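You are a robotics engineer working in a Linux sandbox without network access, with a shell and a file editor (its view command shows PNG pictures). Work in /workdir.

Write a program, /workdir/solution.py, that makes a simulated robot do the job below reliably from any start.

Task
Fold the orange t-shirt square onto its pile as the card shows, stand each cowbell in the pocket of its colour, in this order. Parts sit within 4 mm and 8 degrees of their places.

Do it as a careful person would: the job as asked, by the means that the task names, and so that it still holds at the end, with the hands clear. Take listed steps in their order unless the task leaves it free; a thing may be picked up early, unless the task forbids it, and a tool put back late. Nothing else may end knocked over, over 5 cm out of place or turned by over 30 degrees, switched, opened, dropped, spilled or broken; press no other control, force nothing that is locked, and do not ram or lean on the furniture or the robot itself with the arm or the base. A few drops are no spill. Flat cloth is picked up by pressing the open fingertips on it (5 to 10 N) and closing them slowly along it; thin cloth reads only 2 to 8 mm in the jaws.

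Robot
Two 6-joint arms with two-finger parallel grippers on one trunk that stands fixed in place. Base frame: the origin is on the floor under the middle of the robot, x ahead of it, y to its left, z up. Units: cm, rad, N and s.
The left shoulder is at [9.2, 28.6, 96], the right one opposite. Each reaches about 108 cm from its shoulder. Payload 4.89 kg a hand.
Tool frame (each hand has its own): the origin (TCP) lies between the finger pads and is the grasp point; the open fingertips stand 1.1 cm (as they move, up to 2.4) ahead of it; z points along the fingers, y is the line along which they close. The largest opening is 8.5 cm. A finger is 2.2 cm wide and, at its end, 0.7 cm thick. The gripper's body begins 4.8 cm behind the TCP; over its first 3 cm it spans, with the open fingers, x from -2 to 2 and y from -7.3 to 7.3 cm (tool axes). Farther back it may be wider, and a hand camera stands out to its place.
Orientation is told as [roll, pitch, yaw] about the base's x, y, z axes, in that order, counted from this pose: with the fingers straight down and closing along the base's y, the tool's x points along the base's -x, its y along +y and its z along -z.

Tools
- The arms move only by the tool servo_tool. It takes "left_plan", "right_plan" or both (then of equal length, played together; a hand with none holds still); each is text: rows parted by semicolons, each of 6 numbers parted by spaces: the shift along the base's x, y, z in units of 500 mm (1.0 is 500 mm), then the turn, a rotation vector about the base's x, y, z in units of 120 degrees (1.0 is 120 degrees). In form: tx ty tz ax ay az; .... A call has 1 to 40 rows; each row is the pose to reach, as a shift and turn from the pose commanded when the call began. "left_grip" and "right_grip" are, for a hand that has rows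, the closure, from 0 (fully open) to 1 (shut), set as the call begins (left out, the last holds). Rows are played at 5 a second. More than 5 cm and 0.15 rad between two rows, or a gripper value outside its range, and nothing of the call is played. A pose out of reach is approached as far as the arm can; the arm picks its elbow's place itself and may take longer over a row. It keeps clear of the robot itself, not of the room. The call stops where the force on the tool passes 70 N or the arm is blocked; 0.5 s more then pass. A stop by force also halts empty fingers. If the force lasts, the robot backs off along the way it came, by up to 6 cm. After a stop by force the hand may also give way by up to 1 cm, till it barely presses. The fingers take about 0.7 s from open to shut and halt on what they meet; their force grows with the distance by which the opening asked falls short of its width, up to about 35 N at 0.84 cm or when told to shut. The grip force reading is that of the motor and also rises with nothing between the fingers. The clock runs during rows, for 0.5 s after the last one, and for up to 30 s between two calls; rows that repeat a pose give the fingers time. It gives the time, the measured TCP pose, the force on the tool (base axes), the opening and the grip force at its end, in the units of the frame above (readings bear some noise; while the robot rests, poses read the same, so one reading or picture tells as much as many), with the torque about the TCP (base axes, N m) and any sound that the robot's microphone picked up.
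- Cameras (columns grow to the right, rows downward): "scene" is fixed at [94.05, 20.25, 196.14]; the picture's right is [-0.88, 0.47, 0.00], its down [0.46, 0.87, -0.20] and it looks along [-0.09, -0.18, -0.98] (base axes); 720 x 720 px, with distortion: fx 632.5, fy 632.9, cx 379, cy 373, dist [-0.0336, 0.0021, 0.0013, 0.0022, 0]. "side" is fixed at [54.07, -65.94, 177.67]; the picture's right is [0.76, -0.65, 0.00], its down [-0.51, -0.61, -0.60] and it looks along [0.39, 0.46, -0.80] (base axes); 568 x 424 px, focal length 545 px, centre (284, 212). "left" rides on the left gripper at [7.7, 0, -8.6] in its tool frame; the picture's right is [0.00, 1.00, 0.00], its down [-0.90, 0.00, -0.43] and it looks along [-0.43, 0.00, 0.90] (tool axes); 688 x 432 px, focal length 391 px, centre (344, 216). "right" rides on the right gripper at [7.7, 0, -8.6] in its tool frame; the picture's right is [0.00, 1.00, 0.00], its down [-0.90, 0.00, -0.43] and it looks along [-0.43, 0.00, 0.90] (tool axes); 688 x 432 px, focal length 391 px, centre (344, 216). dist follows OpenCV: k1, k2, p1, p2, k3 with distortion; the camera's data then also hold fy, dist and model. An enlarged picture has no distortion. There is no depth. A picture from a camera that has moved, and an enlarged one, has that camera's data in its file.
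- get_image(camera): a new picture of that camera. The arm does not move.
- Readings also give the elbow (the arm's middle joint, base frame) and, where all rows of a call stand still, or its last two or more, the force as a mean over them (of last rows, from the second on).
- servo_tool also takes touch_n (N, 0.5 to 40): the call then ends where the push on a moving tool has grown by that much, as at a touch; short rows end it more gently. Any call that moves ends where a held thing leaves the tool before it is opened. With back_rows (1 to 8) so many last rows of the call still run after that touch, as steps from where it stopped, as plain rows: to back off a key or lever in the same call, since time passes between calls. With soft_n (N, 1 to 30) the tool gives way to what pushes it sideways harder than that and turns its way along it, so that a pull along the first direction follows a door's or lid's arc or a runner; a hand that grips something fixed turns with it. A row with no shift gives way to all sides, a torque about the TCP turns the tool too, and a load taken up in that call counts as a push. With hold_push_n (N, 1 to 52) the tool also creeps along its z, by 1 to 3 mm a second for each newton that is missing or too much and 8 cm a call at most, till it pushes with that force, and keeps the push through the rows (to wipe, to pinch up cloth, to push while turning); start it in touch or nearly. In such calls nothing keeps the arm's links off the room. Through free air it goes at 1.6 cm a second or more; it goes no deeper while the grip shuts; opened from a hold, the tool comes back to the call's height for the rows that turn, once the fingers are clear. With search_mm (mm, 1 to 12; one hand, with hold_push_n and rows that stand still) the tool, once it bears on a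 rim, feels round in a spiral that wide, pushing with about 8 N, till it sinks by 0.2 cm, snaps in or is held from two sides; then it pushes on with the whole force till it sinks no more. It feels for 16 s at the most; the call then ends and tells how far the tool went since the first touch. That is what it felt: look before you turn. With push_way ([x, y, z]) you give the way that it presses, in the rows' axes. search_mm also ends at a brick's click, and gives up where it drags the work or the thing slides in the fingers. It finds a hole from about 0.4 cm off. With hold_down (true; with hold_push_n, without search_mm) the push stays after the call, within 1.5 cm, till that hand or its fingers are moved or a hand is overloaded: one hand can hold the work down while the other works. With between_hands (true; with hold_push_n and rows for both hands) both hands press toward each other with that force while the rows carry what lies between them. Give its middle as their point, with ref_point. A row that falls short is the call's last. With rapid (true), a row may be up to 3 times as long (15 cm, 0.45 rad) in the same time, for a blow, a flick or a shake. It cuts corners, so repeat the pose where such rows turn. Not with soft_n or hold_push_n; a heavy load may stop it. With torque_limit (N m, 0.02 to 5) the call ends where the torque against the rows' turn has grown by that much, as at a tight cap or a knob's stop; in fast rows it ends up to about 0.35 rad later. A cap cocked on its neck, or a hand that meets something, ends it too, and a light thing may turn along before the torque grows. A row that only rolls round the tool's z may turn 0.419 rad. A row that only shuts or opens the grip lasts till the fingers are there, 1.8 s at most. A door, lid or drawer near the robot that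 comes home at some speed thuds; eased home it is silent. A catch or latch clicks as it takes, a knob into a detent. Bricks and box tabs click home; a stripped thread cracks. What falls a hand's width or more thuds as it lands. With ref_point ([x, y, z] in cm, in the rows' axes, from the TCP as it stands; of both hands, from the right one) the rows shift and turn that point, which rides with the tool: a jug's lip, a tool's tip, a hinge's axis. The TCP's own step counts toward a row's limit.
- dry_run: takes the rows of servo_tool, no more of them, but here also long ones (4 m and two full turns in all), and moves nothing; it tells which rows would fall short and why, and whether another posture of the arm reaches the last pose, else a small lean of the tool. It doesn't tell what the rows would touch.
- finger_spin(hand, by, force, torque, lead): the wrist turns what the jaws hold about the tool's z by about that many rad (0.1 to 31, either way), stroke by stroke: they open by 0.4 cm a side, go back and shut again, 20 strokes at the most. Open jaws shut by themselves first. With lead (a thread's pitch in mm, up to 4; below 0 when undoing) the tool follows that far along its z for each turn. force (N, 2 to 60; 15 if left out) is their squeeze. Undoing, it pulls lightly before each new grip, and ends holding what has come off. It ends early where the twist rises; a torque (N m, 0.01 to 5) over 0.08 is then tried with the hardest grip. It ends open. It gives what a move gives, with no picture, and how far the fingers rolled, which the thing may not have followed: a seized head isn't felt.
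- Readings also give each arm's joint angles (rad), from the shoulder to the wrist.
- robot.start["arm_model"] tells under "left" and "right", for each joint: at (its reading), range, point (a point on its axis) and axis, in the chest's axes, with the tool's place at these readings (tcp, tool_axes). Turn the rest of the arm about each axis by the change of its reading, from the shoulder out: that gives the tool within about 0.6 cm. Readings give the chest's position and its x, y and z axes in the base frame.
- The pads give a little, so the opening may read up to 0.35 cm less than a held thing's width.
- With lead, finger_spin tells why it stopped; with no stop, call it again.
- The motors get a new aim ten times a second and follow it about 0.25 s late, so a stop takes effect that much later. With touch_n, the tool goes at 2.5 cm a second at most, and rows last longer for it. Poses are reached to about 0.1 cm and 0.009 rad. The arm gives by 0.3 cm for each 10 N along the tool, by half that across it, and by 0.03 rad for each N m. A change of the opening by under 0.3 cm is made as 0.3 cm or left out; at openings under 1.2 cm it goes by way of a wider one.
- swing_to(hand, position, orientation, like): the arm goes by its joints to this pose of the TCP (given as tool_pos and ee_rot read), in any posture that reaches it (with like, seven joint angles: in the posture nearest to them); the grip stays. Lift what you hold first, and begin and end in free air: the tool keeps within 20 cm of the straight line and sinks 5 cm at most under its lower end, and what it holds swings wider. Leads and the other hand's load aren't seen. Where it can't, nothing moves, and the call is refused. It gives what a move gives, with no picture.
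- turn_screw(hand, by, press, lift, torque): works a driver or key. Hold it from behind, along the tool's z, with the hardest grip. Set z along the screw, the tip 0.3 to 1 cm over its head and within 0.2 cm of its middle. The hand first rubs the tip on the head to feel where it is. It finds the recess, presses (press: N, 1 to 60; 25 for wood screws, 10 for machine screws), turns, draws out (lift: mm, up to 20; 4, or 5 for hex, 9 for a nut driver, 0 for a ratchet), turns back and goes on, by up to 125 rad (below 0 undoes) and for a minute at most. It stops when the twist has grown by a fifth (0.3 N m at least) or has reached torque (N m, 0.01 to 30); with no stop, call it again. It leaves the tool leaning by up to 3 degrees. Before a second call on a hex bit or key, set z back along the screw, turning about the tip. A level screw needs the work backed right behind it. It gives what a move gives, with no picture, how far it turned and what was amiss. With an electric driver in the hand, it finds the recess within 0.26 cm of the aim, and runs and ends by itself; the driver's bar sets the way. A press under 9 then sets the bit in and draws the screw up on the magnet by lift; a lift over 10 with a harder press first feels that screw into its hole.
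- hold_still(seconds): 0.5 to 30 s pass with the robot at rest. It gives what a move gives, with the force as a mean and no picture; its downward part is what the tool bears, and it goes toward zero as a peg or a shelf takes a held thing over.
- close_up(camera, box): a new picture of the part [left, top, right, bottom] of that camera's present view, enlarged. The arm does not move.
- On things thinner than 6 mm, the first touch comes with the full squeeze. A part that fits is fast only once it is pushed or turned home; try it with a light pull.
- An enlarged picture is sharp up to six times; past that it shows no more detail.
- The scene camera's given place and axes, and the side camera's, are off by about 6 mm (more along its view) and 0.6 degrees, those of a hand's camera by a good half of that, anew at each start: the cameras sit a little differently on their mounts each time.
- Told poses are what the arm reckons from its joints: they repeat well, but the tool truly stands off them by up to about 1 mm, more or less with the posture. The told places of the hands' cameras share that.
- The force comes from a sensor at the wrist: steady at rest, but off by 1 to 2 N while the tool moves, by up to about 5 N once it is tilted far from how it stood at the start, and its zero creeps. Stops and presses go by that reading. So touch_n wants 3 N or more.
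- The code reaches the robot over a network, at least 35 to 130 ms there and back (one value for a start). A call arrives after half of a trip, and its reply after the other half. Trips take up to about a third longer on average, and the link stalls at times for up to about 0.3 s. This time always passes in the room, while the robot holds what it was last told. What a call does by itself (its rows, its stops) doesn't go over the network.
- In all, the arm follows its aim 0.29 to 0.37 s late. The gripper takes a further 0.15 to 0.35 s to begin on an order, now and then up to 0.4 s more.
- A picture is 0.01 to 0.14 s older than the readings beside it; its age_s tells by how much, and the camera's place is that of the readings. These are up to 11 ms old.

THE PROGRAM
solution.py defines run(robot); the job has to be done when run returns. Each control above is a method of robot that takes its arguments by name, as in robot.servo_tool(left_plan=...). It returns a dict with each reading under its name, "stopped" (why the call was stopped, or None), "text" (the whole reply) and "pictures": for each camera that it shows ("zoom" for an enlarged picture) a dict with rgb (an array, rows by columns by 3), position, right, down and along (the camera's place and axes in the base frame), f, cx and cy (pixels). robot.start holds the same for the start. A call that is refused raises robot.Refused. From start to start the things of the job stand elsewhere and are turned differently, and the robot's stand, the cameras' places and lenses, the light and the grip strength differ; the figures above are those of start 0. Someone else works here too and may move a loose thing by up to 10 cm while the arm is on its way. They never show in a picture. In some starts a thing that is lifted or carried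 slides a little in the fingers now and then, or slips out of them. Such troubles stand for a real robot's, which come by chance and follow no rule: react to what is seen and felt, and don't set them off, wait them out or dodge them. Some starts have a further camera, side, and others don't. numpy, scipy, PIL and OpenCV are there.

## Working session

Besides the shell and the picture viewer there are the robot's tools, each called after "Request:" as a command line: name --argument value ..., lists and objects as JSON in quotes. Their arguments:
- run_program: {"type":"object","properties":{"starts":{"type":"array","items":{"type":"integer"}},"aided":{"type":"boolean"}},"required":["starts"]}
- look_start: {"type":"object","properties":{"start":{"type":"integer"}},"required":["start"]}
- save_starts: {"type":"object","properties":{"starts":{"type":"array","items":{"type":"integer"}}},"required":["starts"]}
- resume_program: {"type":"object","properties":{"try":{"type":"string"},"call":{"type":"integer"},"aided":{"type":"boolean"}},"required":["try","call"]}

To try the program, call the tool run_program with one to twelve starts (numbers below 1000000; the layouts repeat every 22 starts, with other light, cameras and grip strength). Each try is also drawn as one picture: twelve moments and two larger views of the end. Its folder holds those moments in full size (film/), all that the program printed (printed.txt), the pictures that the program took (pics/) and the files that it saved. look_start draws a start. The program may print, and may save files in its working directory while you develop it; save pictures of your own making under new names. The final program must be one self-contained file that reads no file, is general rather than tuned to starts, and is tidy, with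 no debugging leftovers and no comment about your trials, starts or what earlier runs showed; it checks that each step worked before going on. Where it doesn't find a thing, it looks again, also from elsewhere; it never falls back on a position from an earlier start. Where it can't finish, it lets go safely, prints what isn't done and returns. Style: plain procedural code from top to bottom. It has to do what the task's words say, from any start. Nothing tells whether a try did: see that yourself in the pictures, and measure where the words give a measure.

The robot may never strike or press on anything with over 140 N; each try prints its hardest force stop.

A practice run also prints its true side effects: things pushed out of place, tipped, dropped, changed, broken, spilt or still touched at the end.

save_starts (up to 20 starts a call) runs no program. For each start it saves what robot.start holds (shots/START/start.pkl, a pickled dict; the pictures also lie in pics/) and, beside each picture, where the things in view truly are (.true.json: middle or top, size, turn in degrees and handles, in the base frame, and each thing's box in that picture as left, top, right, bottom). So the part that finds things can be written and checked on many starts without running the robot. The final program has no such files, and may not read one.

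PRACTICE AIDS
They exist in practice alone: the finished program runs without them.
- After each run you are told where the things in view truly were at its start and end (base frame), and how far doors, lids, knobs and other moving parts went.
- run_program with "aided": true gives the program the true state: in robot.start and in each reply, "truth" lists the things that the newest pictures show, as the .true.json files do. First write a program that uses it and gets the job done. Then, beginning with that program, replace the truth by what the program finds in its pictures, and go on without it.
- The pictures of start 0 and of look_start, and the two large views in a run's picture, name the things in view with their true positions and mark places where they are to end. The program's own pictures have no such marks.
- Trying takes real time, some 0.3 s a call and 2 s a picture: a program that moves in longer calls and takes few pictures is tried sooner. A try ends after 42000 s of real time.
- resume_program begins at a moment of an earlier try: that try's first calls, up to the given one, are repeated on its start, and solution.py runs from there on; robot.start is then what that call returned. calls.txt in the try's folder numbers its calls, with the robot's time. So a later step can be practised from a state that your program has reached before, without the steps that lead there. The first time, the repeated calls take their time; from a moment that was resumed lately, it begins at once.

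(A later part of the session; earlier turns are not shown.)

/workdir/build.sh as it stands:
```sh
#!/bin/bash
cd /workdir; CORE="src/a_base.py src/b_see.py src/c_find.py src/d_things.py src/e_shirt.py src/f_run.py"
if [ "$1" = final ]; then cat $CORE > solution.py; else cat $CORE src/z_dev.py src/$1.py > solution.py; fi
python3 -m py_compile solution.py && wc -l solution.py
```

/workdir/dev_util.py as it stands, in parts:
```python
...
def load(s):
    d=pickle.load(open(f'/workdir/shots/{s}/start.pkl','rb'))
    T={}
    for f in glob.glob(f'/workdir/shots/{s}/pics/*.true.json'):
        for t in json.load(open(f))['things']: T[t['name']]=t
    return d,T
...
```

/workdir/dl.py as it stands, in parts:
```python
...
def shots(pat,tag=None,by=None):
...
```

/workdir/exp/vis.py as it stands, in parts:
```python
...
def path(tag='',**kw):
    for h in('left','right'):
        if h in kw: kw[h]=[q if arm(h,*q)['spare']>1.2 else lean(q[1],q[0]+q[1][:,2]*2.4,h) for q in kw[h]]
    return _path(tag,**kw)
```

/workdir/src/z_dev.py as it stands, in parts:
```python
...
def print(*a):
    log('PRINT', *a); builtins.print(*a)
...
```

View /workdir/tmp/a.jpg

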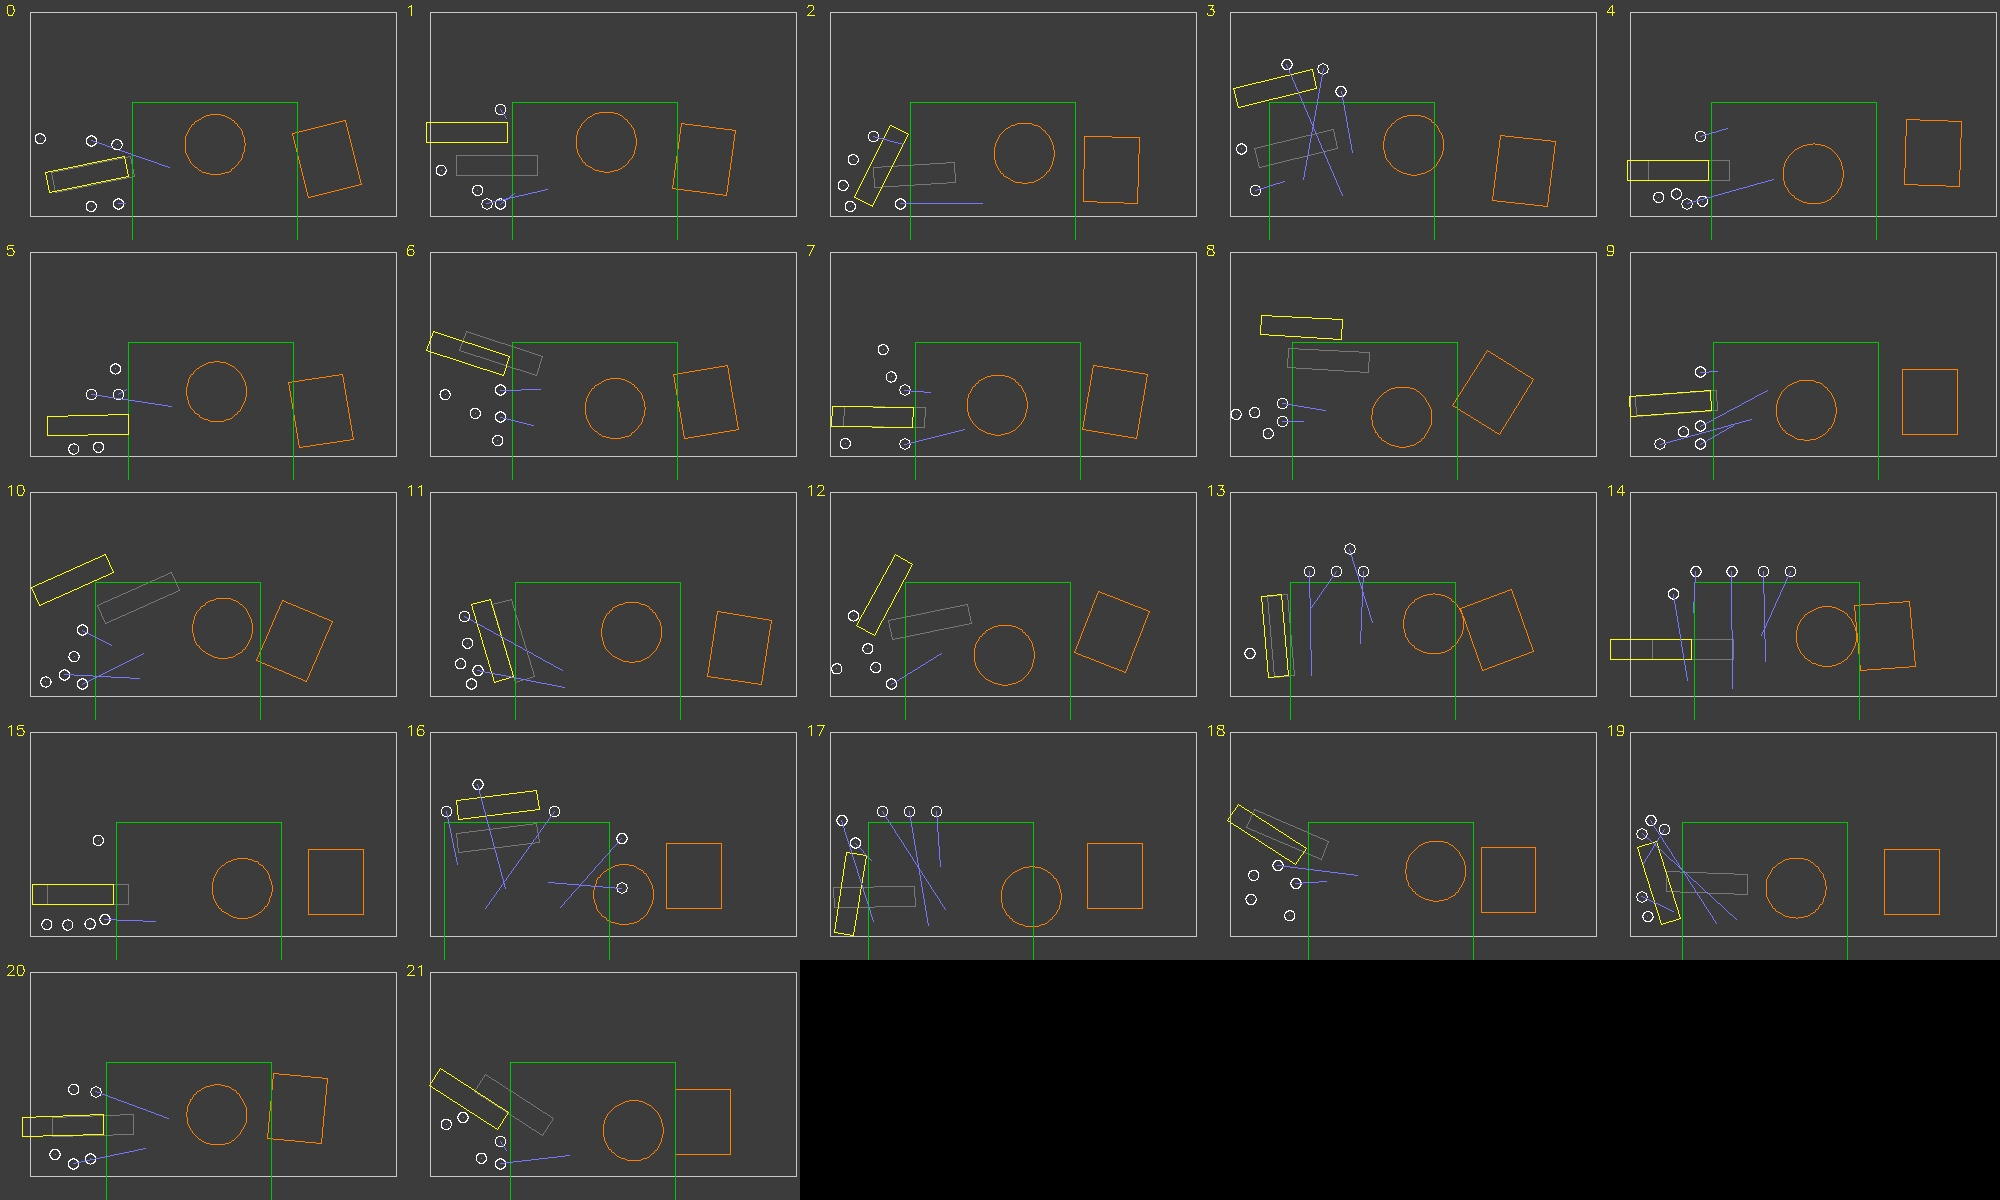

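```bash
cd /workdir
./build.sh x_bells
```

```text
1532 solution.py
```

Request:
run_program --starts '[1122,1123,1125,1126,1130,1131,1132,1133,1135,1138,1141,1143]' --aided true

```text
start 1122: the program ran to its end; ended at 4 s after 2 calls; force stops 0; side effects: none; picture: runs/013_start1122/film.png
truly, at the start (base frame, cm): orange t-shirt middle [86.2, -13.4, 77.5], its own corners (two of the hem, then the upper outer ends) [[81.6, -12.6, 74.3], [85.3, -14.4, 74.1], [88.3, -21.7, 74.1], [87.4, -3.0, 74.1]], the middle of its top edge [91.7, -13.7, 74.7], 21% lying open; prize board middle [76.4, 27.4, 75.2], turned 11.0 degrees; gold cowbell middle [78.5, 1.9, 76.9], turned -111.0 degrees; silver cowbell middle [86.3, 19.3, 76.9], turned 32.0 degrees; red cowbell middle [66.8, 16.7, 76.9], turned 55.0 degrees; green cowbell middle [65.8, 28.0, 76.9], turned 83.0 degrees; blue cowbell middle [88.4, 44.9, 76.9], turned 5.0 degrees
truly, at the end (base frame, cm): orange t-shirt middle [86.2, -13.4, 77.5], its own corners (two of the hem, then the upper outer ends) [[81.6, -12.6, 74.3], [85.3, -14.4, 74.1], [88.3, -21.7, 74.1], [87.4, -3.0, 74.1]], the middle of its top edge [91.7, -13.7, 74.7], 21% lying open; prize board middle [76.4, 27.4, 75.2], turned 11.0 degrees; gold cowbell middle [78.5, 1.9, 76.9], turned -111.0 degrees; silver cowbell middle [86.3, 19.3, 76.9], turned 32.0 degrees; red cowbell middle [66.8, 16.7, 76.9], turned 55.0 degrees; green cowbell middle [65.8, 28.0, 76.9], turned 83.0 degrees; blue cowbell middle [88.4, 44.9, 76.9], turned 5.0 degrees; folded orange t-shirt middle [83.1, -49.9, 77.1], turned -76.0 degrees; folded orange t-shirt middle [84.1, -48.7, 75.0], turned -79.0 degrees

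start 1123: the program ran to its end; ended at 3 s after 2 calls; force stops 0; side effects: none; picture: runs/013_start1123/film.png
truly, at the start (base frame, cm): orange t-shirt middle [76.8, -19.7, 77.5], its own corners (two of the hem, then the upper outer ends) [[72.2, -20.4, 74.3], [76.3, -20.9, 74.1], [81.6, -26.7, 74.1], [74.4, -9.5, 74.1]], the middle of its top edge [82.1, -18.0, 74.7], 20% lying open; prize board middle [69.3, 16.9, 75.2], turned 0.0 degrees; gold cowbell middle [61.1, 23.3, 76.9], turned -48.0 degrees; silver cowbell middle [67.9, 35.4, 76.9], turned -117.0 degrees; red cowbell middle [84.9, 13.6, 76.9], turned 25.0 degrees; green cowbell middle [59.8, 11.1, 76.9], turned 170.0 degrees; blue cowbell middle [61.1, -0.1, 76.9], turned -68.0 degrees; folded orange t-shirt middle [69.7, -52.0, 77.1], turned -95.0 degrees; folded orange t-shirt middle [70.7, -52.2, 75.0], turned -98.0 degrees; folding card middle [98.1, -49.2, 87.3], turned -96.0 degrees
truly, at the end (base frame, cm): orange t-shirt middle [76.8, -19.7, 77.5], its own corners (two of the hem, then the upper outer ends) [[72.2, -20.4, 74.3], [76.3, -20.9, 74.1], [81.6, -26.7, 74.1], [74.4, -9.5, 74.1]], the middle of its top edge [82.1, -18.0, 74.7], 20% lying open; prize board middle [69.3, 16.9, 75.2], turned 0.0 degrees; gold cowbell middle [61.1, 23.3, 76.9], turned -48.0 degrees; silver cowbell middle [67.9, 35.4, 76.9], turned -117.0 degrees; red cowbell middle [84.9, 13.6, 76.9], turned 25.0 degrees; green cowbell middle [59.8, 11.1, 76.9], turned 170.0 degrees; blue cowbell middle [61.1, -0.1, 76.9], turned -68.0 degrees; folded orange t-shirt middle [69.7, -52.0, 77.1], turned -95.0 degrees; folded orange t-shirt middle [70.7, -52.2, 75.0], turned -98.0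 degrees

start 1125: the program ran to its end; ended at 3 s after 2 calls; force stops 0; side effects: none; picture: runs/013_start1125/film.png
truly, at the start (base frame, cm): orange t-shirt middle [91.6, -12.9, 77.5], its own corners (two of the hem, then the upper outer ends) [[88.0, -15.8, 74.3], [91.8, -14.2, 74.1], [99.2, -16.6, 74.1], [84.4, -5.3, 74.1]], the middle of its top edge [95.3, -8.9, 74.6], 21% lying open; prize board middle [63.4, 14.3, 75.2], turned 58.0 degrees; gold cowbell middle [57.7, 5.3, 76.9], turned -94.0 degrees; silver cowbell middle [52.7, 9.4, 76.9], turned 0.0 degrees; red cowbell middle [75.4, -0.1, 76.9], turned -14.0 degrees; green cowbell middle [50.5, 27.1, 76.9], turned -87.0 degrees; blue cowbell middle [63.0, -7.8, 76.9], turned 117.0 degrees
truly, at the end (base frame, cm): orange t-shirt middle [91.6, -12.9, 77.5], its own corners (two of the hem, then the upper outer ends) [[88.0, -15.8, 74.3], [91.8, -14.2, 74.1], [99.2, -16.6, 74.1], [84.4, -5.3, 74.1]], the middle of its top edge [95.3, -8.9, 74.6], 21% lying open; prize board middle [63.4, 14.3, 75.2], turned 58.0 degrees; gold cowbell middle [57.7, 5.3, 76.9], turned -94.0 degrees; silver cowbell middle [52.7, 9.4, 76.9], turned 0.0 degrees; red cowbell middle [75.4, -0.1, 76.9], turned -14.0 degrees; green cowbell middle [50.5, 27.1, 76.9], turned -87.0 degrees; blue cowbell middle [63.0, -7.8, 76.9], turned 117.0 degrees

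start 1126: the program ran to its end; ended at 4 s after 2 calls; force stops 0; side effects: none; picture: runs/013_start1126/film.png
truly, at the start (base frame, cm): orange t-shirt middle [82.3, -18.1, 77.5], its own corners (two of the hem, then the upper outer ends) [[78.4, -20.5, 74.3], [82.4, -19.5, 74.1], [89.4, -22.9, 74.1], [76.4, -9.6, 74.1]], the middle of its top edge [86.6, -14.7, 74.7], 21% lying open; prize board middle [83.5, 23.5, 75.2], turned 0.0 degrees; gold cowbell middle [73.2, 18.9, 76.9], turned -58.0 degrees; silver cowbell middle [74.5, 33.5, 76.9], turned -32.0 degrees; red cowbell middle [75.6, 27.6, 76.9], turned 168.0 degrees; green cowbell middle [97.4, 10.7, 76.9], turned -42.0 degrees; blue cowbell middle [80.5, -4.9, 76.9], turned -82.0 degrees
truly, at the end (base frame, cm): orange t-shirt middle [82.3, -18.1, 77.5], its own corners (two of the hem, then the upper outer ends) [[78.4, -20.5, 74.3], [82.4, -19.5, 74.1], [89.4, -22.9, 74.1], [76.4, -9.6, 74.1]], the middle of its top edge [86.6, -14.7, 74.7], 21% lying open; prize board middle [83.5, 23.5, 75.2], turned 0.0 degrees; gold cowbell middle [73.2, 18.9, 76.9], turned -58.0 degrees; silver cowbell middle [74.5, 33.5, 76.9], turned -32.0 degrees; red cowbell middle [75.6, 27.6, 76.9], turned 168.0 degrees; green cowbell middle [97.4, 10.7, 76.9], turned -42.0 degrees; blue cowbell middle [80.5, -4.9, 76.9], turned -82.0 degrees

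start 1130: the program ran to its end; ended at 3 s after 2 calls; force stops 0; side effects: none; picture: runs/013_start1130/film.png
truly, at the start (base frame, cm): orange t-shirt middle [64.6, -19.6, 77.5], its own corners (two of the hem, then the upper outer ends) [[60.1, -20.9, 74.3], [64.3, -20.9, 74.1], [70.2, -26.0, 74.1], [61.0, -9.8, 74.1]], the middle of its top edge [69.6, -17.4, 74.6], 21% lying open; prize board middle [83.6, 5.0, 75.2], turned 177.0 degrees; gold cowbell middle [63.2, 13.1, 76.9], turned 7.0 degrees; silver cowbell middle [66.1, 29.5, 76.9], turned -151.0 degrees; red cowbell middle [66.7, 6.0, 76.9], turned -137.0 degrees; green cowbell middle [59.1, 25.0, 76.9], turned 136.0 degrees; blue cowbell middle [65.5, 35.7, 76.9], turned 121.0 degrees
truly, at the end (base frame, cm): orange t-shirt middle [64.6, -19.6, 77.5], its own corners (two of the hem, then the upper outer ends) [[60.1, -20.9, 74.3], [64.3, -20.9, 74.1], [70.2, -26.0, 74.1], [61.0, -9.8, 74.1]], the middle of its top edge [69.6, -17.4, 74.6], 21% lying open; prize board middle [83.6, 5.0, 75.2], turned 177.0 degrees; gold cowbell middle [63.2, 13.1, 76.9], turned 7.0 degrees; silver cowbell middle [66.1, 29.5, 76.9], turned -151.0 degrees; red cowbell middle [66.7, 6.0, 76.9], turned -137.0 degrees; green cowbell middle [59.1, 25.0, 76.9], turned 136.0 degrees; blue cowbell middle [65.5, 35.7, 76.9], turned 121.0 degrees; folded orange t-shirt middle [71.9, -50.5, 77.1], turned -119.0 degrees; folded orange t-shirt middle [72.8, -50.1, 75.0], turned -122.0 degrees

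start 1131: the program ran to its end; ended at 3 s after 2 calls; force stops 0; side effects: none; picture: runs/013_start1131/film.png
truly, at the start (base frame, cm): orange t-shirt middle [82.2, -15.9, 77.5], its own corners (two of the hem, then the upper outer ends) [[77.6, -16.1, 74.3], [81.6, -17.1, 74.1], [86.2, -23.5, 74.1], [81.0, -5.6, 74.1]], the middle of its top edge [87.6, -14.9, 74.7], 20% lying open; prize board middle [84.5, 27.4, 75.2], turned -176.0 degrees; gold cowbell middle [79.2, 2.2, 76.9], turned 13.0 degrees; silver cowbell middle [75.0, 25.0, 76.9], turned -101.0 degrees; red cowbell middle [77.1, 8.5, 76.9], turned 116.0 degrees; green cowbell middle [88.9, -3.0, 76.9], turned -125.0 degrees; blue cowbell middle [95.0, 13.7, 76.9], turned -66.0 degrees
truly, at the end (base frame, cm): orange t-shirt middle [82.2, -15.9, 77.5], its own corners (two of the hem, then the upper outer ends) [[77.6, -16.1, 74.3], [81.6, -17.1, 74.1], [86.2, -23.5, 74.1], [81.0, -5.6, 74.1]], the middle of its top edge [87.6, -14.9, 74.7], 20% lying open; prize board middle [84.5, 27.4, 75.2], turned -176.0 degrees; gold cowbell middle [79.2, 2.2, 76.9], turned 13.0 degrees; silver cowbell middle [75.0, 25.0, 76.9], turned -101.0 degrees; red cowbell middle [77.1, 8.5, 76.9], turned 116.0 degrees; green cowbell middle [88.9, -3.0, 76.9], turned -125.0 degrees; blue cowbell middle [95.0, 13.7, 76.9], turned -66.0 degrees

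start 1132: the program ran to its end; ended at 3 s after 2 calls; force stops 0; side effects: none; picture: runs/013_start1132/film.png
truly, at the start (base frame, cm): orange t-shirt middle [75.8, -35.7, 77.5], its own corners (two of the hem, then the upper outer ends) [[71.4, -34.6, 74.3], [74.9, -36.7, 74.1], [77.6, -44.1, 74.1], [77.6, -25.4, 74.1]], the middle of its top edge [81.3, -36.2, 74.7], 21% lying open; prize board middle [85.7, -7.5, 75.2], turned -155.0 degrees; gold cowbell middle [59.0, -8.0, 76.9], turned 173.0 degrees; silver cowbell middle [69.8, 1.5, 76.9], turned 20.0 degrees; red cowbell middle [67.3, -9.2, 76.9], turned -58.0 degrees; green cowbell middle [65.9, 13.8, 76.9], turned -91.0 degrees; blue cowbell middle [57.4, 23.1, 76.9], turned -133.0 degrees; folded orange t-shirt middle [70.9, -59.8, 77.1], turned -111.0 degrees
truly, at the end (base frame, cm): orange t-shirt middle [75.8, -35.7, 77.5], its own corners (two of the hem, then the upper outer ends) [[71.4, -34.6, 74.3], [74.9, -36.7, 74.1], [77.6, -44.1, 74.1], [77.6, -25.4, 74.1]], the middle of its top edge [81.3, -36.2, 74.7], 21% lying open; prize board middle [85.7, -7.5, 75.2], turned -155.0 degrees; gold cowbell middle [59.0, -8.0, 76.9], turned 173.0 degrees; silver cowbell middle [69.8, 1.5, 76.9], turned 20.0 degrees; red cowbell middle [67.3, -9.2, 76.9], turned -58.0 degrees; green cowbell middle [65.9, 13.8, 76.9], turned -91.0 degrees; blue cowbell middle [57.4, 23.1, 76.9], turned -133.0 degrees; folded orange t-shirt middle [70.9, -59.8, 77.1], turned -111.0 degrees; folded orange t-shirt middle [71.8, -59.5, 75.0], turned -113.0 degrees

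start 1133: the program ran to its end; ended at 4 s after 2 calls; force stops 0; side effects: none; picture: runs/013_start1133/film.png
truly, at the start (base frame, cm): orange t-shirt middle [74.0, -27.4, 77.5], its own corners (two of the hem, then the upper outer ends) [[69.6, -26.1, 74.3], [73.1, -28.3, 74.1], [75.4, -35.8, 74.1], [76.2, -17.2, 74.1]], the middle of its top edge [79.5, -28.1, 74.6], 20% lying open; prize board middle [71.0, 12.0, 75.2], turned -73.0 degrees; gold cowbell middle [63.2, 29.5, 76.9], turned 68.0 degrees; silver cowbell middle [70.1, 27.2, 76.9], turned -133.0 degrees; red cowbell middle [61.3, -4.4, 76.9], turned 77.0 degrees; green cowbell middle [56.5, 25.9, 76.9], turned 53.0 degrees; blue cowbell middle [55.5, -5.0, 76.9], turned -75.0 degrees
truly, at the end (base frame, cm): orange t-shirt middle [74.0, -27.4, 77.5], its own corners (two of the hem, then the upper outer ends) [[69.6, -26.1, 74.3], [73.1, -28.3, 74.1], [75.4, -35.8, 74.1], [76.2, -17.2, 74.1]], the middle of its top edge [79.5, -28.1, 74.6], 20% lying open; prize board middle [71.0, 12.0, 75.2], turned -73.0 degrees; gold cowbell middle [63.2, 29.5, 76.9], turned 68.0 degrees; silver cowbell middle [70.1, 27.2, 76.9], turned -133.0 degrees; red cowbell middle [61.3, -4.4, 76.9], turned 77.0 degrees; green cowbell middle [56.5, 25.9, 76.9], turned 53.0 degrees; blue cowbell middle [55.5, -5.0, 76.9], turned -75.0 degrees; folded orange t-shirt middle [68.8, -63.4, 77.1], turned -99.0 degrees; folded orange t-shirt middle [69.8, -63.7, 75.0], turned -101.0 degrees

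start 1135: the program ran to its end; ended at 4 s after 2 calls; force stops 0; side effects: none; picture: runs/013_start1135/film.png
truly, at the start (base frame, cm): orange t-shirt middle [87.7, -16.1, 77.5], its own corners (two of the hem, then the upper outer ends) [[84.4, -19.3, 74.3], [88.0, -17.4, 74.1], [95.7, -19.2, 74.1], [80.0, -9.0, 74.1]], the middle of its top edge [91.2, -11.8, 74.7], 21% lying open; prize board middle [48.7, 16.9, 75.2], turned 140.0 degrees; gold cowbell middle [65.8, -3.4, 76.9], turned -101.0 degrees; silver cowbell middle [37.3, 20.0, 76.9], turned 57.0 degrees; red cowbell middle [62.8, 16.5, 76.9], turned -99.0 degrees; green cowbell middle [46.7, 0.4, 76.9], turned 129.0 degrees; blue cowbell middle [73.6, -1.2, 76.9], turned -50.0 degrees
truly, at the end (base frame, cm): orange t-shirt middle [87.7, -16.1, 77.5], its own corners (two of the hem, then the upper outer ends) [[84.4, -19.3, 74.3], [88.0, -17.4, 74.1], [95.7, -19.2, 74.1], [80.0, -9.0, 74.1]], the middle of its top edge [91.2, -11.8, 74.7], 21% lying open; prize board middle [48.7, 16.9, 75.2], turned 140.0 degrees; gold cowbell middle [65.8, -3.4, 76.9], turned -101.0 degrees; silver cowbell middle [37.3, 20.0, 76.9], turned 57.0 degrees; red cowbell middle [62.8, 16.5, 76.9], turned -99.0 degrees; green cowbell middle [46.7, 0.4, 76.9], turned 129.0 degrees; blue cowbell middle [73.6, -1.2, 76.9], turned -50.0 degrees

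start 1138: the program ran to its end; ended at 4 s after 2 calls; force stops 0; side effects: none; picture: runs/013_start1138/film.png
truly, at the start (base frame, cm): orange t-shirt middle [76.6, -74.6, 77.5], its own corners (two of the hem, then the upper outer ends) [[73.4, -77.8, 74.3], [77.0, -75.8, 74.1], [84.7, -77.4, 74.1], [68.8, -67.7, 74.1]], the middle of its top edge [80.0, -70.1, 74.6], 21% lying open; prize board middle [60.2, -31.5, 75.2], turned -128.0 degrees; gold cowbell middle [58.7, -62.6, 76.9], turned 71.0 degrees; silver cowbell middle [40.9, -45.3, 76.9], turned 114.0 degrees; red cowbell middle [61.7, -53.8, 76.9], turned -160.0 degrees; green cowbell middle [44.5, -28.5, 76.9], turned 168.0 degrees; blue cowbell middle [50.2, -45.2, 76.9], turned -121.0 degrees
truly, at the end (base frame, cm): orange t-shirt middle [76.6, -74.6, 77.5], its own corners (two of the hem, then the upper outer ends) [[73.4, -77.8, 74.3], [77.0, -75.8, 74.1], [84.7, -77.4, 74.1], [68.8, -67.7, 74.1]], the middle of its top edge [80.0, -70.1, 74.6], 21% lying open; prize board middle [60.2, -31.5, 75.2], turned -128.0 degrees; gold cowbell middle [58.7, -62.6, 76.9], turned 71.0 degrees; silver cowbell middle [40.9, -45.3, 76.9], turned 114.0 degrees; red cowbell middle [61.7, -53.8, 76.9], turned -160.0 degrees; green cowbell middle [44.5, -28.5, 76.9], turned 168.0 degrees; blue cowbell middle [50.2, -45.2, 76.9], turned -121.0 degrees

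start 1141: the program ran to its end; ended at 3 s after 2 calls; force stops 0; side effects: none; picture: runs/013_start1141/film.png
truly, at the start (base frame, cm): orange t-shirt middle [82.9, -23.1, 77.5], its own corners (two of the hem, then the upper outer ends) [[78.3, -23.5, 74.3], [82.4, -24.3, 74.1], [87.2, -30.5, 74.1], [81.3, -12.8, 74.1]], the middle of its top edge [88.3, -21.9, 74.6], 21% lying open; prize board middle [84.9, 6.6, 75.2], turned 177.0 degrees; gold cowbell middle [91.7, 27.7, 76.9], turned 117.0 degrees; silver cowbell middle [74.0, 26.4, 76.9], turned 100.0 degrees; red cowbell middle [72.8, -3.2, 76.9], turned -115.0 degrees; green cowbell middle [75.7, 17.9, 76.9], turned 102.0 degrees; blue cowbell middle [71.4, 3.6, 76.9], turned 55.0 degrees
truly, at the end (base frame, cm): orange t-shirt middle [82.9, -23.1, 77.5], its own corners (two of the hem, then the upper outer ends) [[78.3, -23.5, 74.3], [82.4, -24.3, 74.1], [87.2, -30.5, 74.1], [81.3, -12.8, 74.1]], the middle of its top edge [88.3, -21.9, 74.6], 21% lying open; prize board middle [84.9, 6.6, 75.2], turned 177.0 degrees; gold cowbell middle [91.7, 27.7, 76.9], turned 117.0 degrees; silver cowbell middle [74.0, 26.4, 76.9], turned 100.0 degrees; red cowbell middle [72.8, -3.2, 76.9], turned -115.0 degrees; green cowbell middle [75.7, 17.9, 76.9], turned 102.0 degrees; blue cowbell middle [71.4, 3.6, 76.9], turned 55.0 degrees

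start 1143: the program ran to its end; ended at 3 s after 2 calls; force stops 0; side effects: none; picture: runs/013_start1143/film.png
truly, at the start (base frame, cm): orange t-shirt middle [71.3, -34.1, 77.5], its own corners (two of the hem, then the upper outer ends) [[66.8, -34.9, 74.3], [70.9, -35.3, 74.1], [76.3, -41.0, 74.1], [68.7, -24.0, 74.1]], the middle of its top edge [76.5, -32.3, 74.7], 21% lying open; prize board middle [79.8, 5.7, 75.2], turned -33.0 degrees; gold cowbell middle [62.9, -12.7, 76.9], turned -156.0 degrees; silver cowbell middle [73.4, 28.3, 76.9], turned 145.0 degrees; red cowbell middle [62.1, 16.6, 76.9], turned 28.0 degrees; green cowbell middle [64.7, 8.2, 76.9], turned -169.0 degrees; blue cowbell middle [75.7, 22.7, 76.9], turned 89.0 degrees; folded orange t-shirt middle [72.9, -66.2, 77.1], turned -93.0 degrees; folded orange t-shirt middle [73.9, -66.2, 75.0], turned -96.0 degrees; folding card middle [100.5, -57.2, 87.3], turned -93.0 degrees
truly, at the end (base frame, cm): orange t-shirt middle [71.3, -34.1, 77.5], its own corners (two of the hem, then the upper outer ends) [[66.8, -34.9, 74.3], [70.9, -35.3, 74.1], [76.3, -41.0, 74.1], [68.7, -24.0, 74.1]], the middle of its top edge [76.5, -32.3, 74.7], 21% lying open; prize board middle [79.8, 5.7, 75.2], turned -33.0 degrees; gold cowbell middle [62.9, -12.7, 76.9], turned -156.0 degrees; silver cowbell middle [73.4, 28.3, 76.9], turned 145.0 degrees; red cowbell middle [62.1, 16.6, 76.9], turned 28.0 degrees; green cowbell middle [64.7, 8.2, 76.9], turned -169.0 degrees; blue cowbell middle [75.7, 22.7, 76.9], turned 89.0 degrees; folded orange t-shirt middle [72.9, -66.2, 77.1], turned -93.0 degrees; folded orange t-shirt middle [73.9, -66.2, 75.0], turned -96.0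 degrees
```

```bash
cd /workdir; cat runs/013_start1122/log.txt | tail -22; cat runs/013_start1122/calls.txt; python3 - <<'E'
import pickle
s=pickle.load(open('/workdir/runs/012_start1100/shots.pkl','rb'))[0]; print(s['reply'].keys())
E
```

```text
    try: body()
         ~~~~^^
  File "solution.py", line 1522, in body
    first_survey()
    ~~~~~~~~~~~~^^
  File "solution.py", line 738, in first_survey
    shot = look((16, -24), 54, yaw=0.0)
  File "solution.py", line 411, in look
    return take(hand)
  File "solution.py", line 1481, in take
    shot = take_core(camera, *a, **k); DEV['shot'] = shot
  File "solution.py", line 258, in take
    note_mount(camera, picture)
    ~~~~~~~~~~^^^^^^^^^^^^^^^^^
  File "solution.py", line 377, in note_mount
    turn = state["axes"] @ measured(hand)[1]
                           ~~~~~~~~^^^^^^
  File "solution.py", line 155, in measured
    turn = Rotation.from_euler("xyz", reply[hand + "_ee_rot"]).as_matrix() @ FINGERS_DOWN
                                      ~~~~~^^^^^^^^^^^^^^^^^^
KeyError: 'left_ee_rot'

1 3.4 s servo_tool
2 3.5 s get_image
dict_keys(['stopped', 'time', 'left_tool_pos', 'left_ee_rot', 'left_contact_force', 'left_mean force', 'left_torque', 'left_gripper_width', 'left_finger_force', 'left_joint angles', 'left_elbow', 'right_tool_pos', 'right_ee_rot', 'right_contact_force', 'right_mean force', 'right_torque', 'right_gripper_width', 'right_finger_force', 'right_joint angles', 'right_elbow', "left joints allow a turn about the tool's z of", "right joints allow a turn about the tool's z of", 'chest position', 'chest axes'])
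```

```bash
cd /workdir; python3 - <<'E'
import sys; sys.path.insert(0,'/workdir')
from dl import *
from dev_util import load
from scipy.spatial.transform import Rotation as R
for k in (0,1,2,3,14):
    d,T=load(k)
    for h in('left','right'):
        c=d['pictures'][h]; t=R.from_euler('xyz',d[h+'_ee_rot']).as_matrix()@np.diag([-1,1,-1.]); print(k,h,np.round(t.T@(c['position']-np.array(d[h+'_tool_pos'])),3),np.round(t.T@c['along'],4),np.round(t.T@c['right'],4),c['f'],c['cx'],c.get('dist'))
E=[]
for s in shots('012_start110[04]'):
    c=s['shot']; h=c['camera']
    if h=='scene': continue
    t=R.from_euler('xyz',s['reply'][h+'_ee_rot']).as_matrix()@np.diag([-1,1,-1.]); E.append([*(t.T@(s['axes']@c['position']+s['origin']-np.array(s['reply'][h+'_tool_pos']))),*(t.T@s['axes']@c['along'])])
print(np.round(np.mean(E,0),3),np.round(np.std(E,0),4),np.round(np.ptp(E,axis=0),4))
E
```

```text
0 left [ 7.75  0.07 -8.78] [-4.300e-01 -7.000e-04  9.028e-01] [-5.e-04  1.e+00  6.e-04] 391.1 344.0 None
0 right [ 7.72 -0.11 -8.58] [-4.308e-01 -4.000e-04  9.025e-01] [-7.e-04  1.e+00  1.e-04] 391.1 344.0 None
1 left [ 7.693  0.07  -8.695] [-0.4293 -0.0015  0.9032] [-0.0013  1.      0.001 ] 391.1 344.0 None
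1 right [ 7.763 -0.06  -8.586] [-0.4302 -0.001   0.9028] [-1.1e-03  1.0e+00  5.0e-04] 391.1 344.0 None
2 left [ 7.71   0.105 -8.77 ] [-0.4303  0.0015  0.9027] [ 1.7e-03  1.0e+00 -8.0e-04] 391.1 344.0 None
2 right [ 7.78 -0.06 -8.59] [-4.305e-01  8.000e-04  9.026e-01] [ 3.e-04  1.e+00 -8.e-04] 391.1 344.0 None
3 left [ 7.74  -0.015 -8.77 ] [-4.305e-01  1.000e-04  9.026e-01] [1.3e-03 1.0e+00 5.0e-04] 391.1 344.0 None
3 right [ 7.63 -0.11 -8.58] [-4.302e-01 -2.000e-04  9.027e-01] [-2.e-04  1.e+00  1.e-04] 391.1 344.0 None
14 left [ 7.62  0.   -8.74] [-4.297e-01  4.000e-04  9.030e-01] [-0.0014  1.     -0.0011] 391.1 344.0 None
14 right [ 7.7   0.09 -8.58] [-4.297e-01  3.000e-04  9.030e-01] [-0.0016  1.     -0.001 ] 391.1 344.0 None
[ 7.681 -0.038 -8.701 -0.431  0.     0.903] [0.0587 0.0293 0.0472 0.0008 0.0014 0.0004] [0.2072 0.1496 0.196  0.0032 0.0046 0.0015]
```

```bash
cd /workdir && ls && wc -l src/* && cat build.sh && cat src/a_base.py
```

```text
__pycache__
aud.sh
build.sh
dev_util.py
dl.py
exp
lg.py
mock.py
mock2.py
mont.py
pics
py.sh
runs
shots
solution.py
src
start0
tmp
  238 src/a_base.py
  226 src/b_see.py
  279 src/c_find.py
  365 src/d_things.py
  285 src/e_shirt.py
   41 src/f_run.py
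   35 src/x_bells.py
   41 src/x_survey.py
   63 src/z_dev.py
 1573 total
#!/bin/bash
cd /workdir; CORE="src/a_base.py src/b_see.py src/c_find.py src/d_things.py src/e_shirt.py src/f_run.py"
if [ "$1" = final ]; then cat $CORE > solution.py; else cat $CORE src/z_dev.py src/$1.py > solution.py; fi
python3 -m py_compile solution.py && wc -l solution.py
"""Folds the orange t-shirt onto its pile, then stands each cowbell in its pocket.

All places are in the table's frame, in cm: the origin is the front left corner of
the top, x runs away from the robot, y to the left (so the table lies at y < 0) and
z up. Angles are in degrees. A pose is a pair of TCP position and rotation matrix.
"""
import cv2
import numpy as np
from scipy.spatial.transform import Rotation

HANDS = ("left", "right")
SIDE = {"left": 1.0, "right": -1.0}
UP = np.array([0.0, 0.0, 1.0])
FINGERS_DOWN = np.diag([-1.0, 1.0, -1.0])
CAMERA_MOUNT = np.array([7.7, 0.0, -8.6])
OPEN = 8.5
TRAVEL_HEIGHT = 17.0

TABLE_TOP = 74.0
TABLE_DEPTH, TABLE_WIDTH, TABLE_RIM = 68.0, 122.0, 1.8
BOARD_HALF = np.array([3.32, 13.5])
POCKET_PITCH, POCKET_FLOOR, POCKET_RIM = 5.4, 1.8, 2.4
FOLDED = np.array([22.0, 18.0])
PILE_HEIGHT = 4.1
COLOURS = ("gold", "silver", "red", "green", "blue")

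# Colours as (log red/green, log blue/green), counted from those of the table top.
CHROMA = {"gold": (0.45, -1.25), "silver": (0.12, -0.08), "red": (1.40, -0.27), "green": (-0.55, -0.70),
          "blue": (-0.38, 0.48), "cloth": (0.82, -0.70), "wood": (0.52, -0.58)}

# What the program knows: the robot, its last reply, the table's frame, the commanded
# poses, each camera's corrections and the places of the things.
state = {}


class Trouble(Exception):
    """A step has failed in a way that the program cannot mend."""


# ---------------------------------------------------------------- geometry

def heading(angle):
    return np.array([np.cos(np.radians(angle)), np.sin(np.radians(angle))])


def bearing(vector):
    return np.degrees(np.arctan2(vector[1], vector[0]))


def wrap(angle, period=360.0):
    return (angle + period / 2) % period - period / 2


def about_z(angle):
    return Rotation.from_euler("z", angle, degrees=True).as_matrix()


def leaning(angle, toward):
    """The rotation that swings fingers pointing down by this angle toward a bearing."""
    axis = np.array([*heading(toward - 90), 0.0])
    return Rotation.from_rotvec(axis * np.radians(angle)).as_matrix()


def grip_turn(yaw, lean=0.0):
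    """Fingers closing across the bearing yaw and leaning toward it, so both tips stay level."""
    return leaning(lean, yaw) @ about_z(yaw) @ FINGERS_DOWN


def tips_ahead(width):
    """How far the fingertips stand ahead of the TCP at this opening."""
    return np.sqrt(32.5 - (width / 2 - 0.6) ** 2) - 3.27


def tips_at(place, height, turn, width=0.0):
    """The pose that has the fingertips at this place and height."""
    return np.array([place[0], place[1], height]) - turn[:, 2] * tips_ahead(width), turn


def tips_of(pose, width=0.0):
    return pose[0] + pose[1][:, 2] * tips_ahead(width)


def shifted(pose, shift):
    return pose[0] + shift, pose[1]


def carried(pose, start, end):
    """Where a pose gets to when it rides along from the pose start to the pose end."""
    turn = end[1] @ start[1].T
    return end[0] + turn @ (pose[0] - start[0]), turn @ pose[1]


def lean_of(turn):
    return np.degrees(np.arccos(np.clip(-turn[2, 2], -1, 1)))


def to_segment(points, start, end):
    """Distance of each point from a line segment."""
    along = end - start
    share = np.clip((points - start) @ along / max(along @ along, 1e-9), 0, 1)
    return np.linalg.norm(points - start - share[..., None] * along, axis=-1)


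def to_rectangle(points, middle, yaw, half):
    """Distance of each point from a rectangle; negative inside."""
    local = np.abs((points - middle) @ np.stack([heading(yaw), heading(yaw + 90)], 1)) - half
    return np.linalg.norm(np.maximum(local, 0), axis=-1) + np.minimum(local.max(-1), 0)


# ---------------------------------------------------------------- the arms

def posture(hand, pose):
    """The reach to spare (cm), the wrist's roll and the arm's bearing at a pose."""
    position, turn = pose
    wrist = position - 24.2 * turn[:, 2] - state["shoulder"][hand]
    arm = bearing(wrist) + SIDE[hand] * np.degrees(np.arcsin(min(1, 13.4 / np.hypot(*wrist[:2]))))
    link = np.cross(turn[:, 2], [*heading(arm + 90), 0])
    link /= np.linalg.norm(link)
    joint = wrist - 10 * link
    spare = 81.65 - np.hypot(joint[:2] @ heading(arm), joint[2])
    return spare, bearing([-turn[:, 0] @ link, -turn[:, 1] @ link]), arm


def reaches(hand, pose, margin=1.0):
    spare, roll, _ = posture(hand, pose)
    return spare > margin and abs(roll) < 168


def within_reach(hand, pose):
    """The pose, leaned outward about the fingertips as far as the arm's length demands."""
    tips = tips_of(pose)
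    outward = bearing(tips - state["shoulder"][hand])
    for lean in range(0, 60, 2):
        leaned = tips_at(tips, tips[2], leaning(lean, outward) @ pose[1])
        if posture(hand, leaned)[0] > 0.8:
            break
    return leaned


def unrolled(hand, pose):
    """A pose as position, lean vector and a yaw that is continuous over the wrist's range."""
    lean, toward = lean_of(pose[1]), bearing(pose[1][:, 2])
    yaw = bearing((leaning(lean, toward).T @ pose[1] @ FINGERS_DOWN)[:, 0])
    _, roll, arm = posture(hand, pose)
    return np.array([*pose[0], *(lean * heading(toward)), arm + roll + wrap(yaw - arm - roll)])


def rolled(numbers):
    lean = numbers[3:5]
    return numbers[:3], leaning(np.linalg.norm(lean), bearing(lean)) @ about_z(numbers[5]) @ FINGERS_DOWN


def measured(hand):
    reply = state["reply"]
    turn = Rotation.from_euler("xyz", reply[hand + "_ee_rot"]).as_matrix() @ FINGERS_DOWN
    return state["axes"].T @ (reply[hand + "_tool_pos"] - state["origin"]), state["axes"].T @ turn


def opening(hand):
    return state["reply"][hand + "_gripper_width"]


def push_up(hand):
    return state["reply"][hand + "_contact_force"][2]


def play(rows, widths=None, **options):
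    """Plays poses row by row, for one hand or both. Tells whether they ran to their end."""
    for hand, width in (widths or {}).items():
        options[hand + "_grip"] = float(np.clip(1 - width / OPEN, 0, 1))
    for first in range(0, len(next(iter(rows.values()))), 40):
        for hand, poses in rows.items():
            position, turn = state["aim"][hand]
            options[hand + "_plan"] = "; ".join(
                " ".join("%.5f" % value for value in (
                    *state["axes"] @ (p - position) / 50,
                    *state["axes"] @ Rotation.from_matrix(r @ turn.T).as_rotvec() / np.radians(120)))
                for p, r in poses[first:first + 40])
            state["aim"][hand] = poses[first:first + 40][-1]
        reply = state["reply"] = state["robot"].servo_tool(**options)
        astray = any(np.linalg.norm(measured(hand)[0] - state["aim"][hand][0]) > 1.5 for hand in rows)
        if reply["stopped"] or astray or "hold_push_n" in options:
            state["aim"].update({hand: measured(hand) for hand in rows})
            if reply["stopped"] or (astray and "hold_push_n" not in options):
                return False
    return True


def move(ways, widths=None, step=4.5, hold=0, **options):
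    """Takes one hand or both through lists of poses; the hands pass their n-th poses together."""
    rows = {hand: [] for hand in ways}
    here = {hand: unrolled(hand, state["aim"][hand]) for hand in ways}
    for index in range(max(len(way) for way in ways.values())):
        there = {hand: unrolled(hand, within_reach(hand, way[min(index, len(way) - 1)]))
                 for hand, way in ways.items()}
        gaps = [there[hand] - here[hand] for hand in ways]
        count = int(np.ceil(max(0.5, *(np.linalg.norm(gap[:3]) / step for gap in gaps),
                                *((np.linalg.norm(gap[3:5]) + abs(gap[5])) / 8.3 for gap in gaps))))
        for hand, gap in zip(ways, gaps):
            rows[hand] += [rolled(here[hand] + gap * (k + 1) / count) for k in range(count)]
        here = there
    return play({hand: poses + poses[-1:] * hold for hand, poses in rows.items()}, widths, **options)


def set_fingers(widths, rows=2):
    return play({hand: [state["aim"][hand]] * rows for hand in widths}, widths)


def raised(pose):
    return shifted(pose, UP * max(0.0, TRAVEL_HEIGHT - tips_of(pose)[2]))


def backed(pose, distance):
    return shifted(pose, -pose[1][:, 2] * distance)


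def resting(hand):
    """A pose in front of the hand's own shoulder, clear of the other arm."""
    forward = bearing(state["axes"][0])
    return tips_at(state["shoulder"][hand][:2] + 44 * heading(forward + 12 * SIDE[hand]), 27, grip_turn(forward))


def nearer_hand(place):
    return min(HANDS, key=lambda hand: np.linalg.norm(place - state["shoulder"][hand][:2]) - 6 * SIDE[hand])


def travel(goals, widths=None, hold=1):
    """Takes empty hands to poses: up, across above all things, and down. A hand with no goal goes to rest."""
    goals = {hand: goals.get(hand, resting(hand)) for hand in HANDS
             if hand in goals or np.linalg.norm(state["aim"][hand][0] - resting(hand)[0]) > 2}
    low = {hand: [raised(state["aim"][hand])] for hand in goals if tips_of(state["aim"][hand])[2] < 7}
    if low and widths:
        move(low)
    if not move({hand: [raised(state["aim"][hand]), raised(goal), goal] for hand, goal in goals.items()}, widths, hold=hold):
        for hand in HANDS:
            move({hand: [raised(state["aim"][hand]), resting(hand)]})
        if not all(move({hand: [raised(goal), goal]}, hold=hold) for hand, goal in goals.items()):
            raise Trouble("an arm cannot get to where it is needed")
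```

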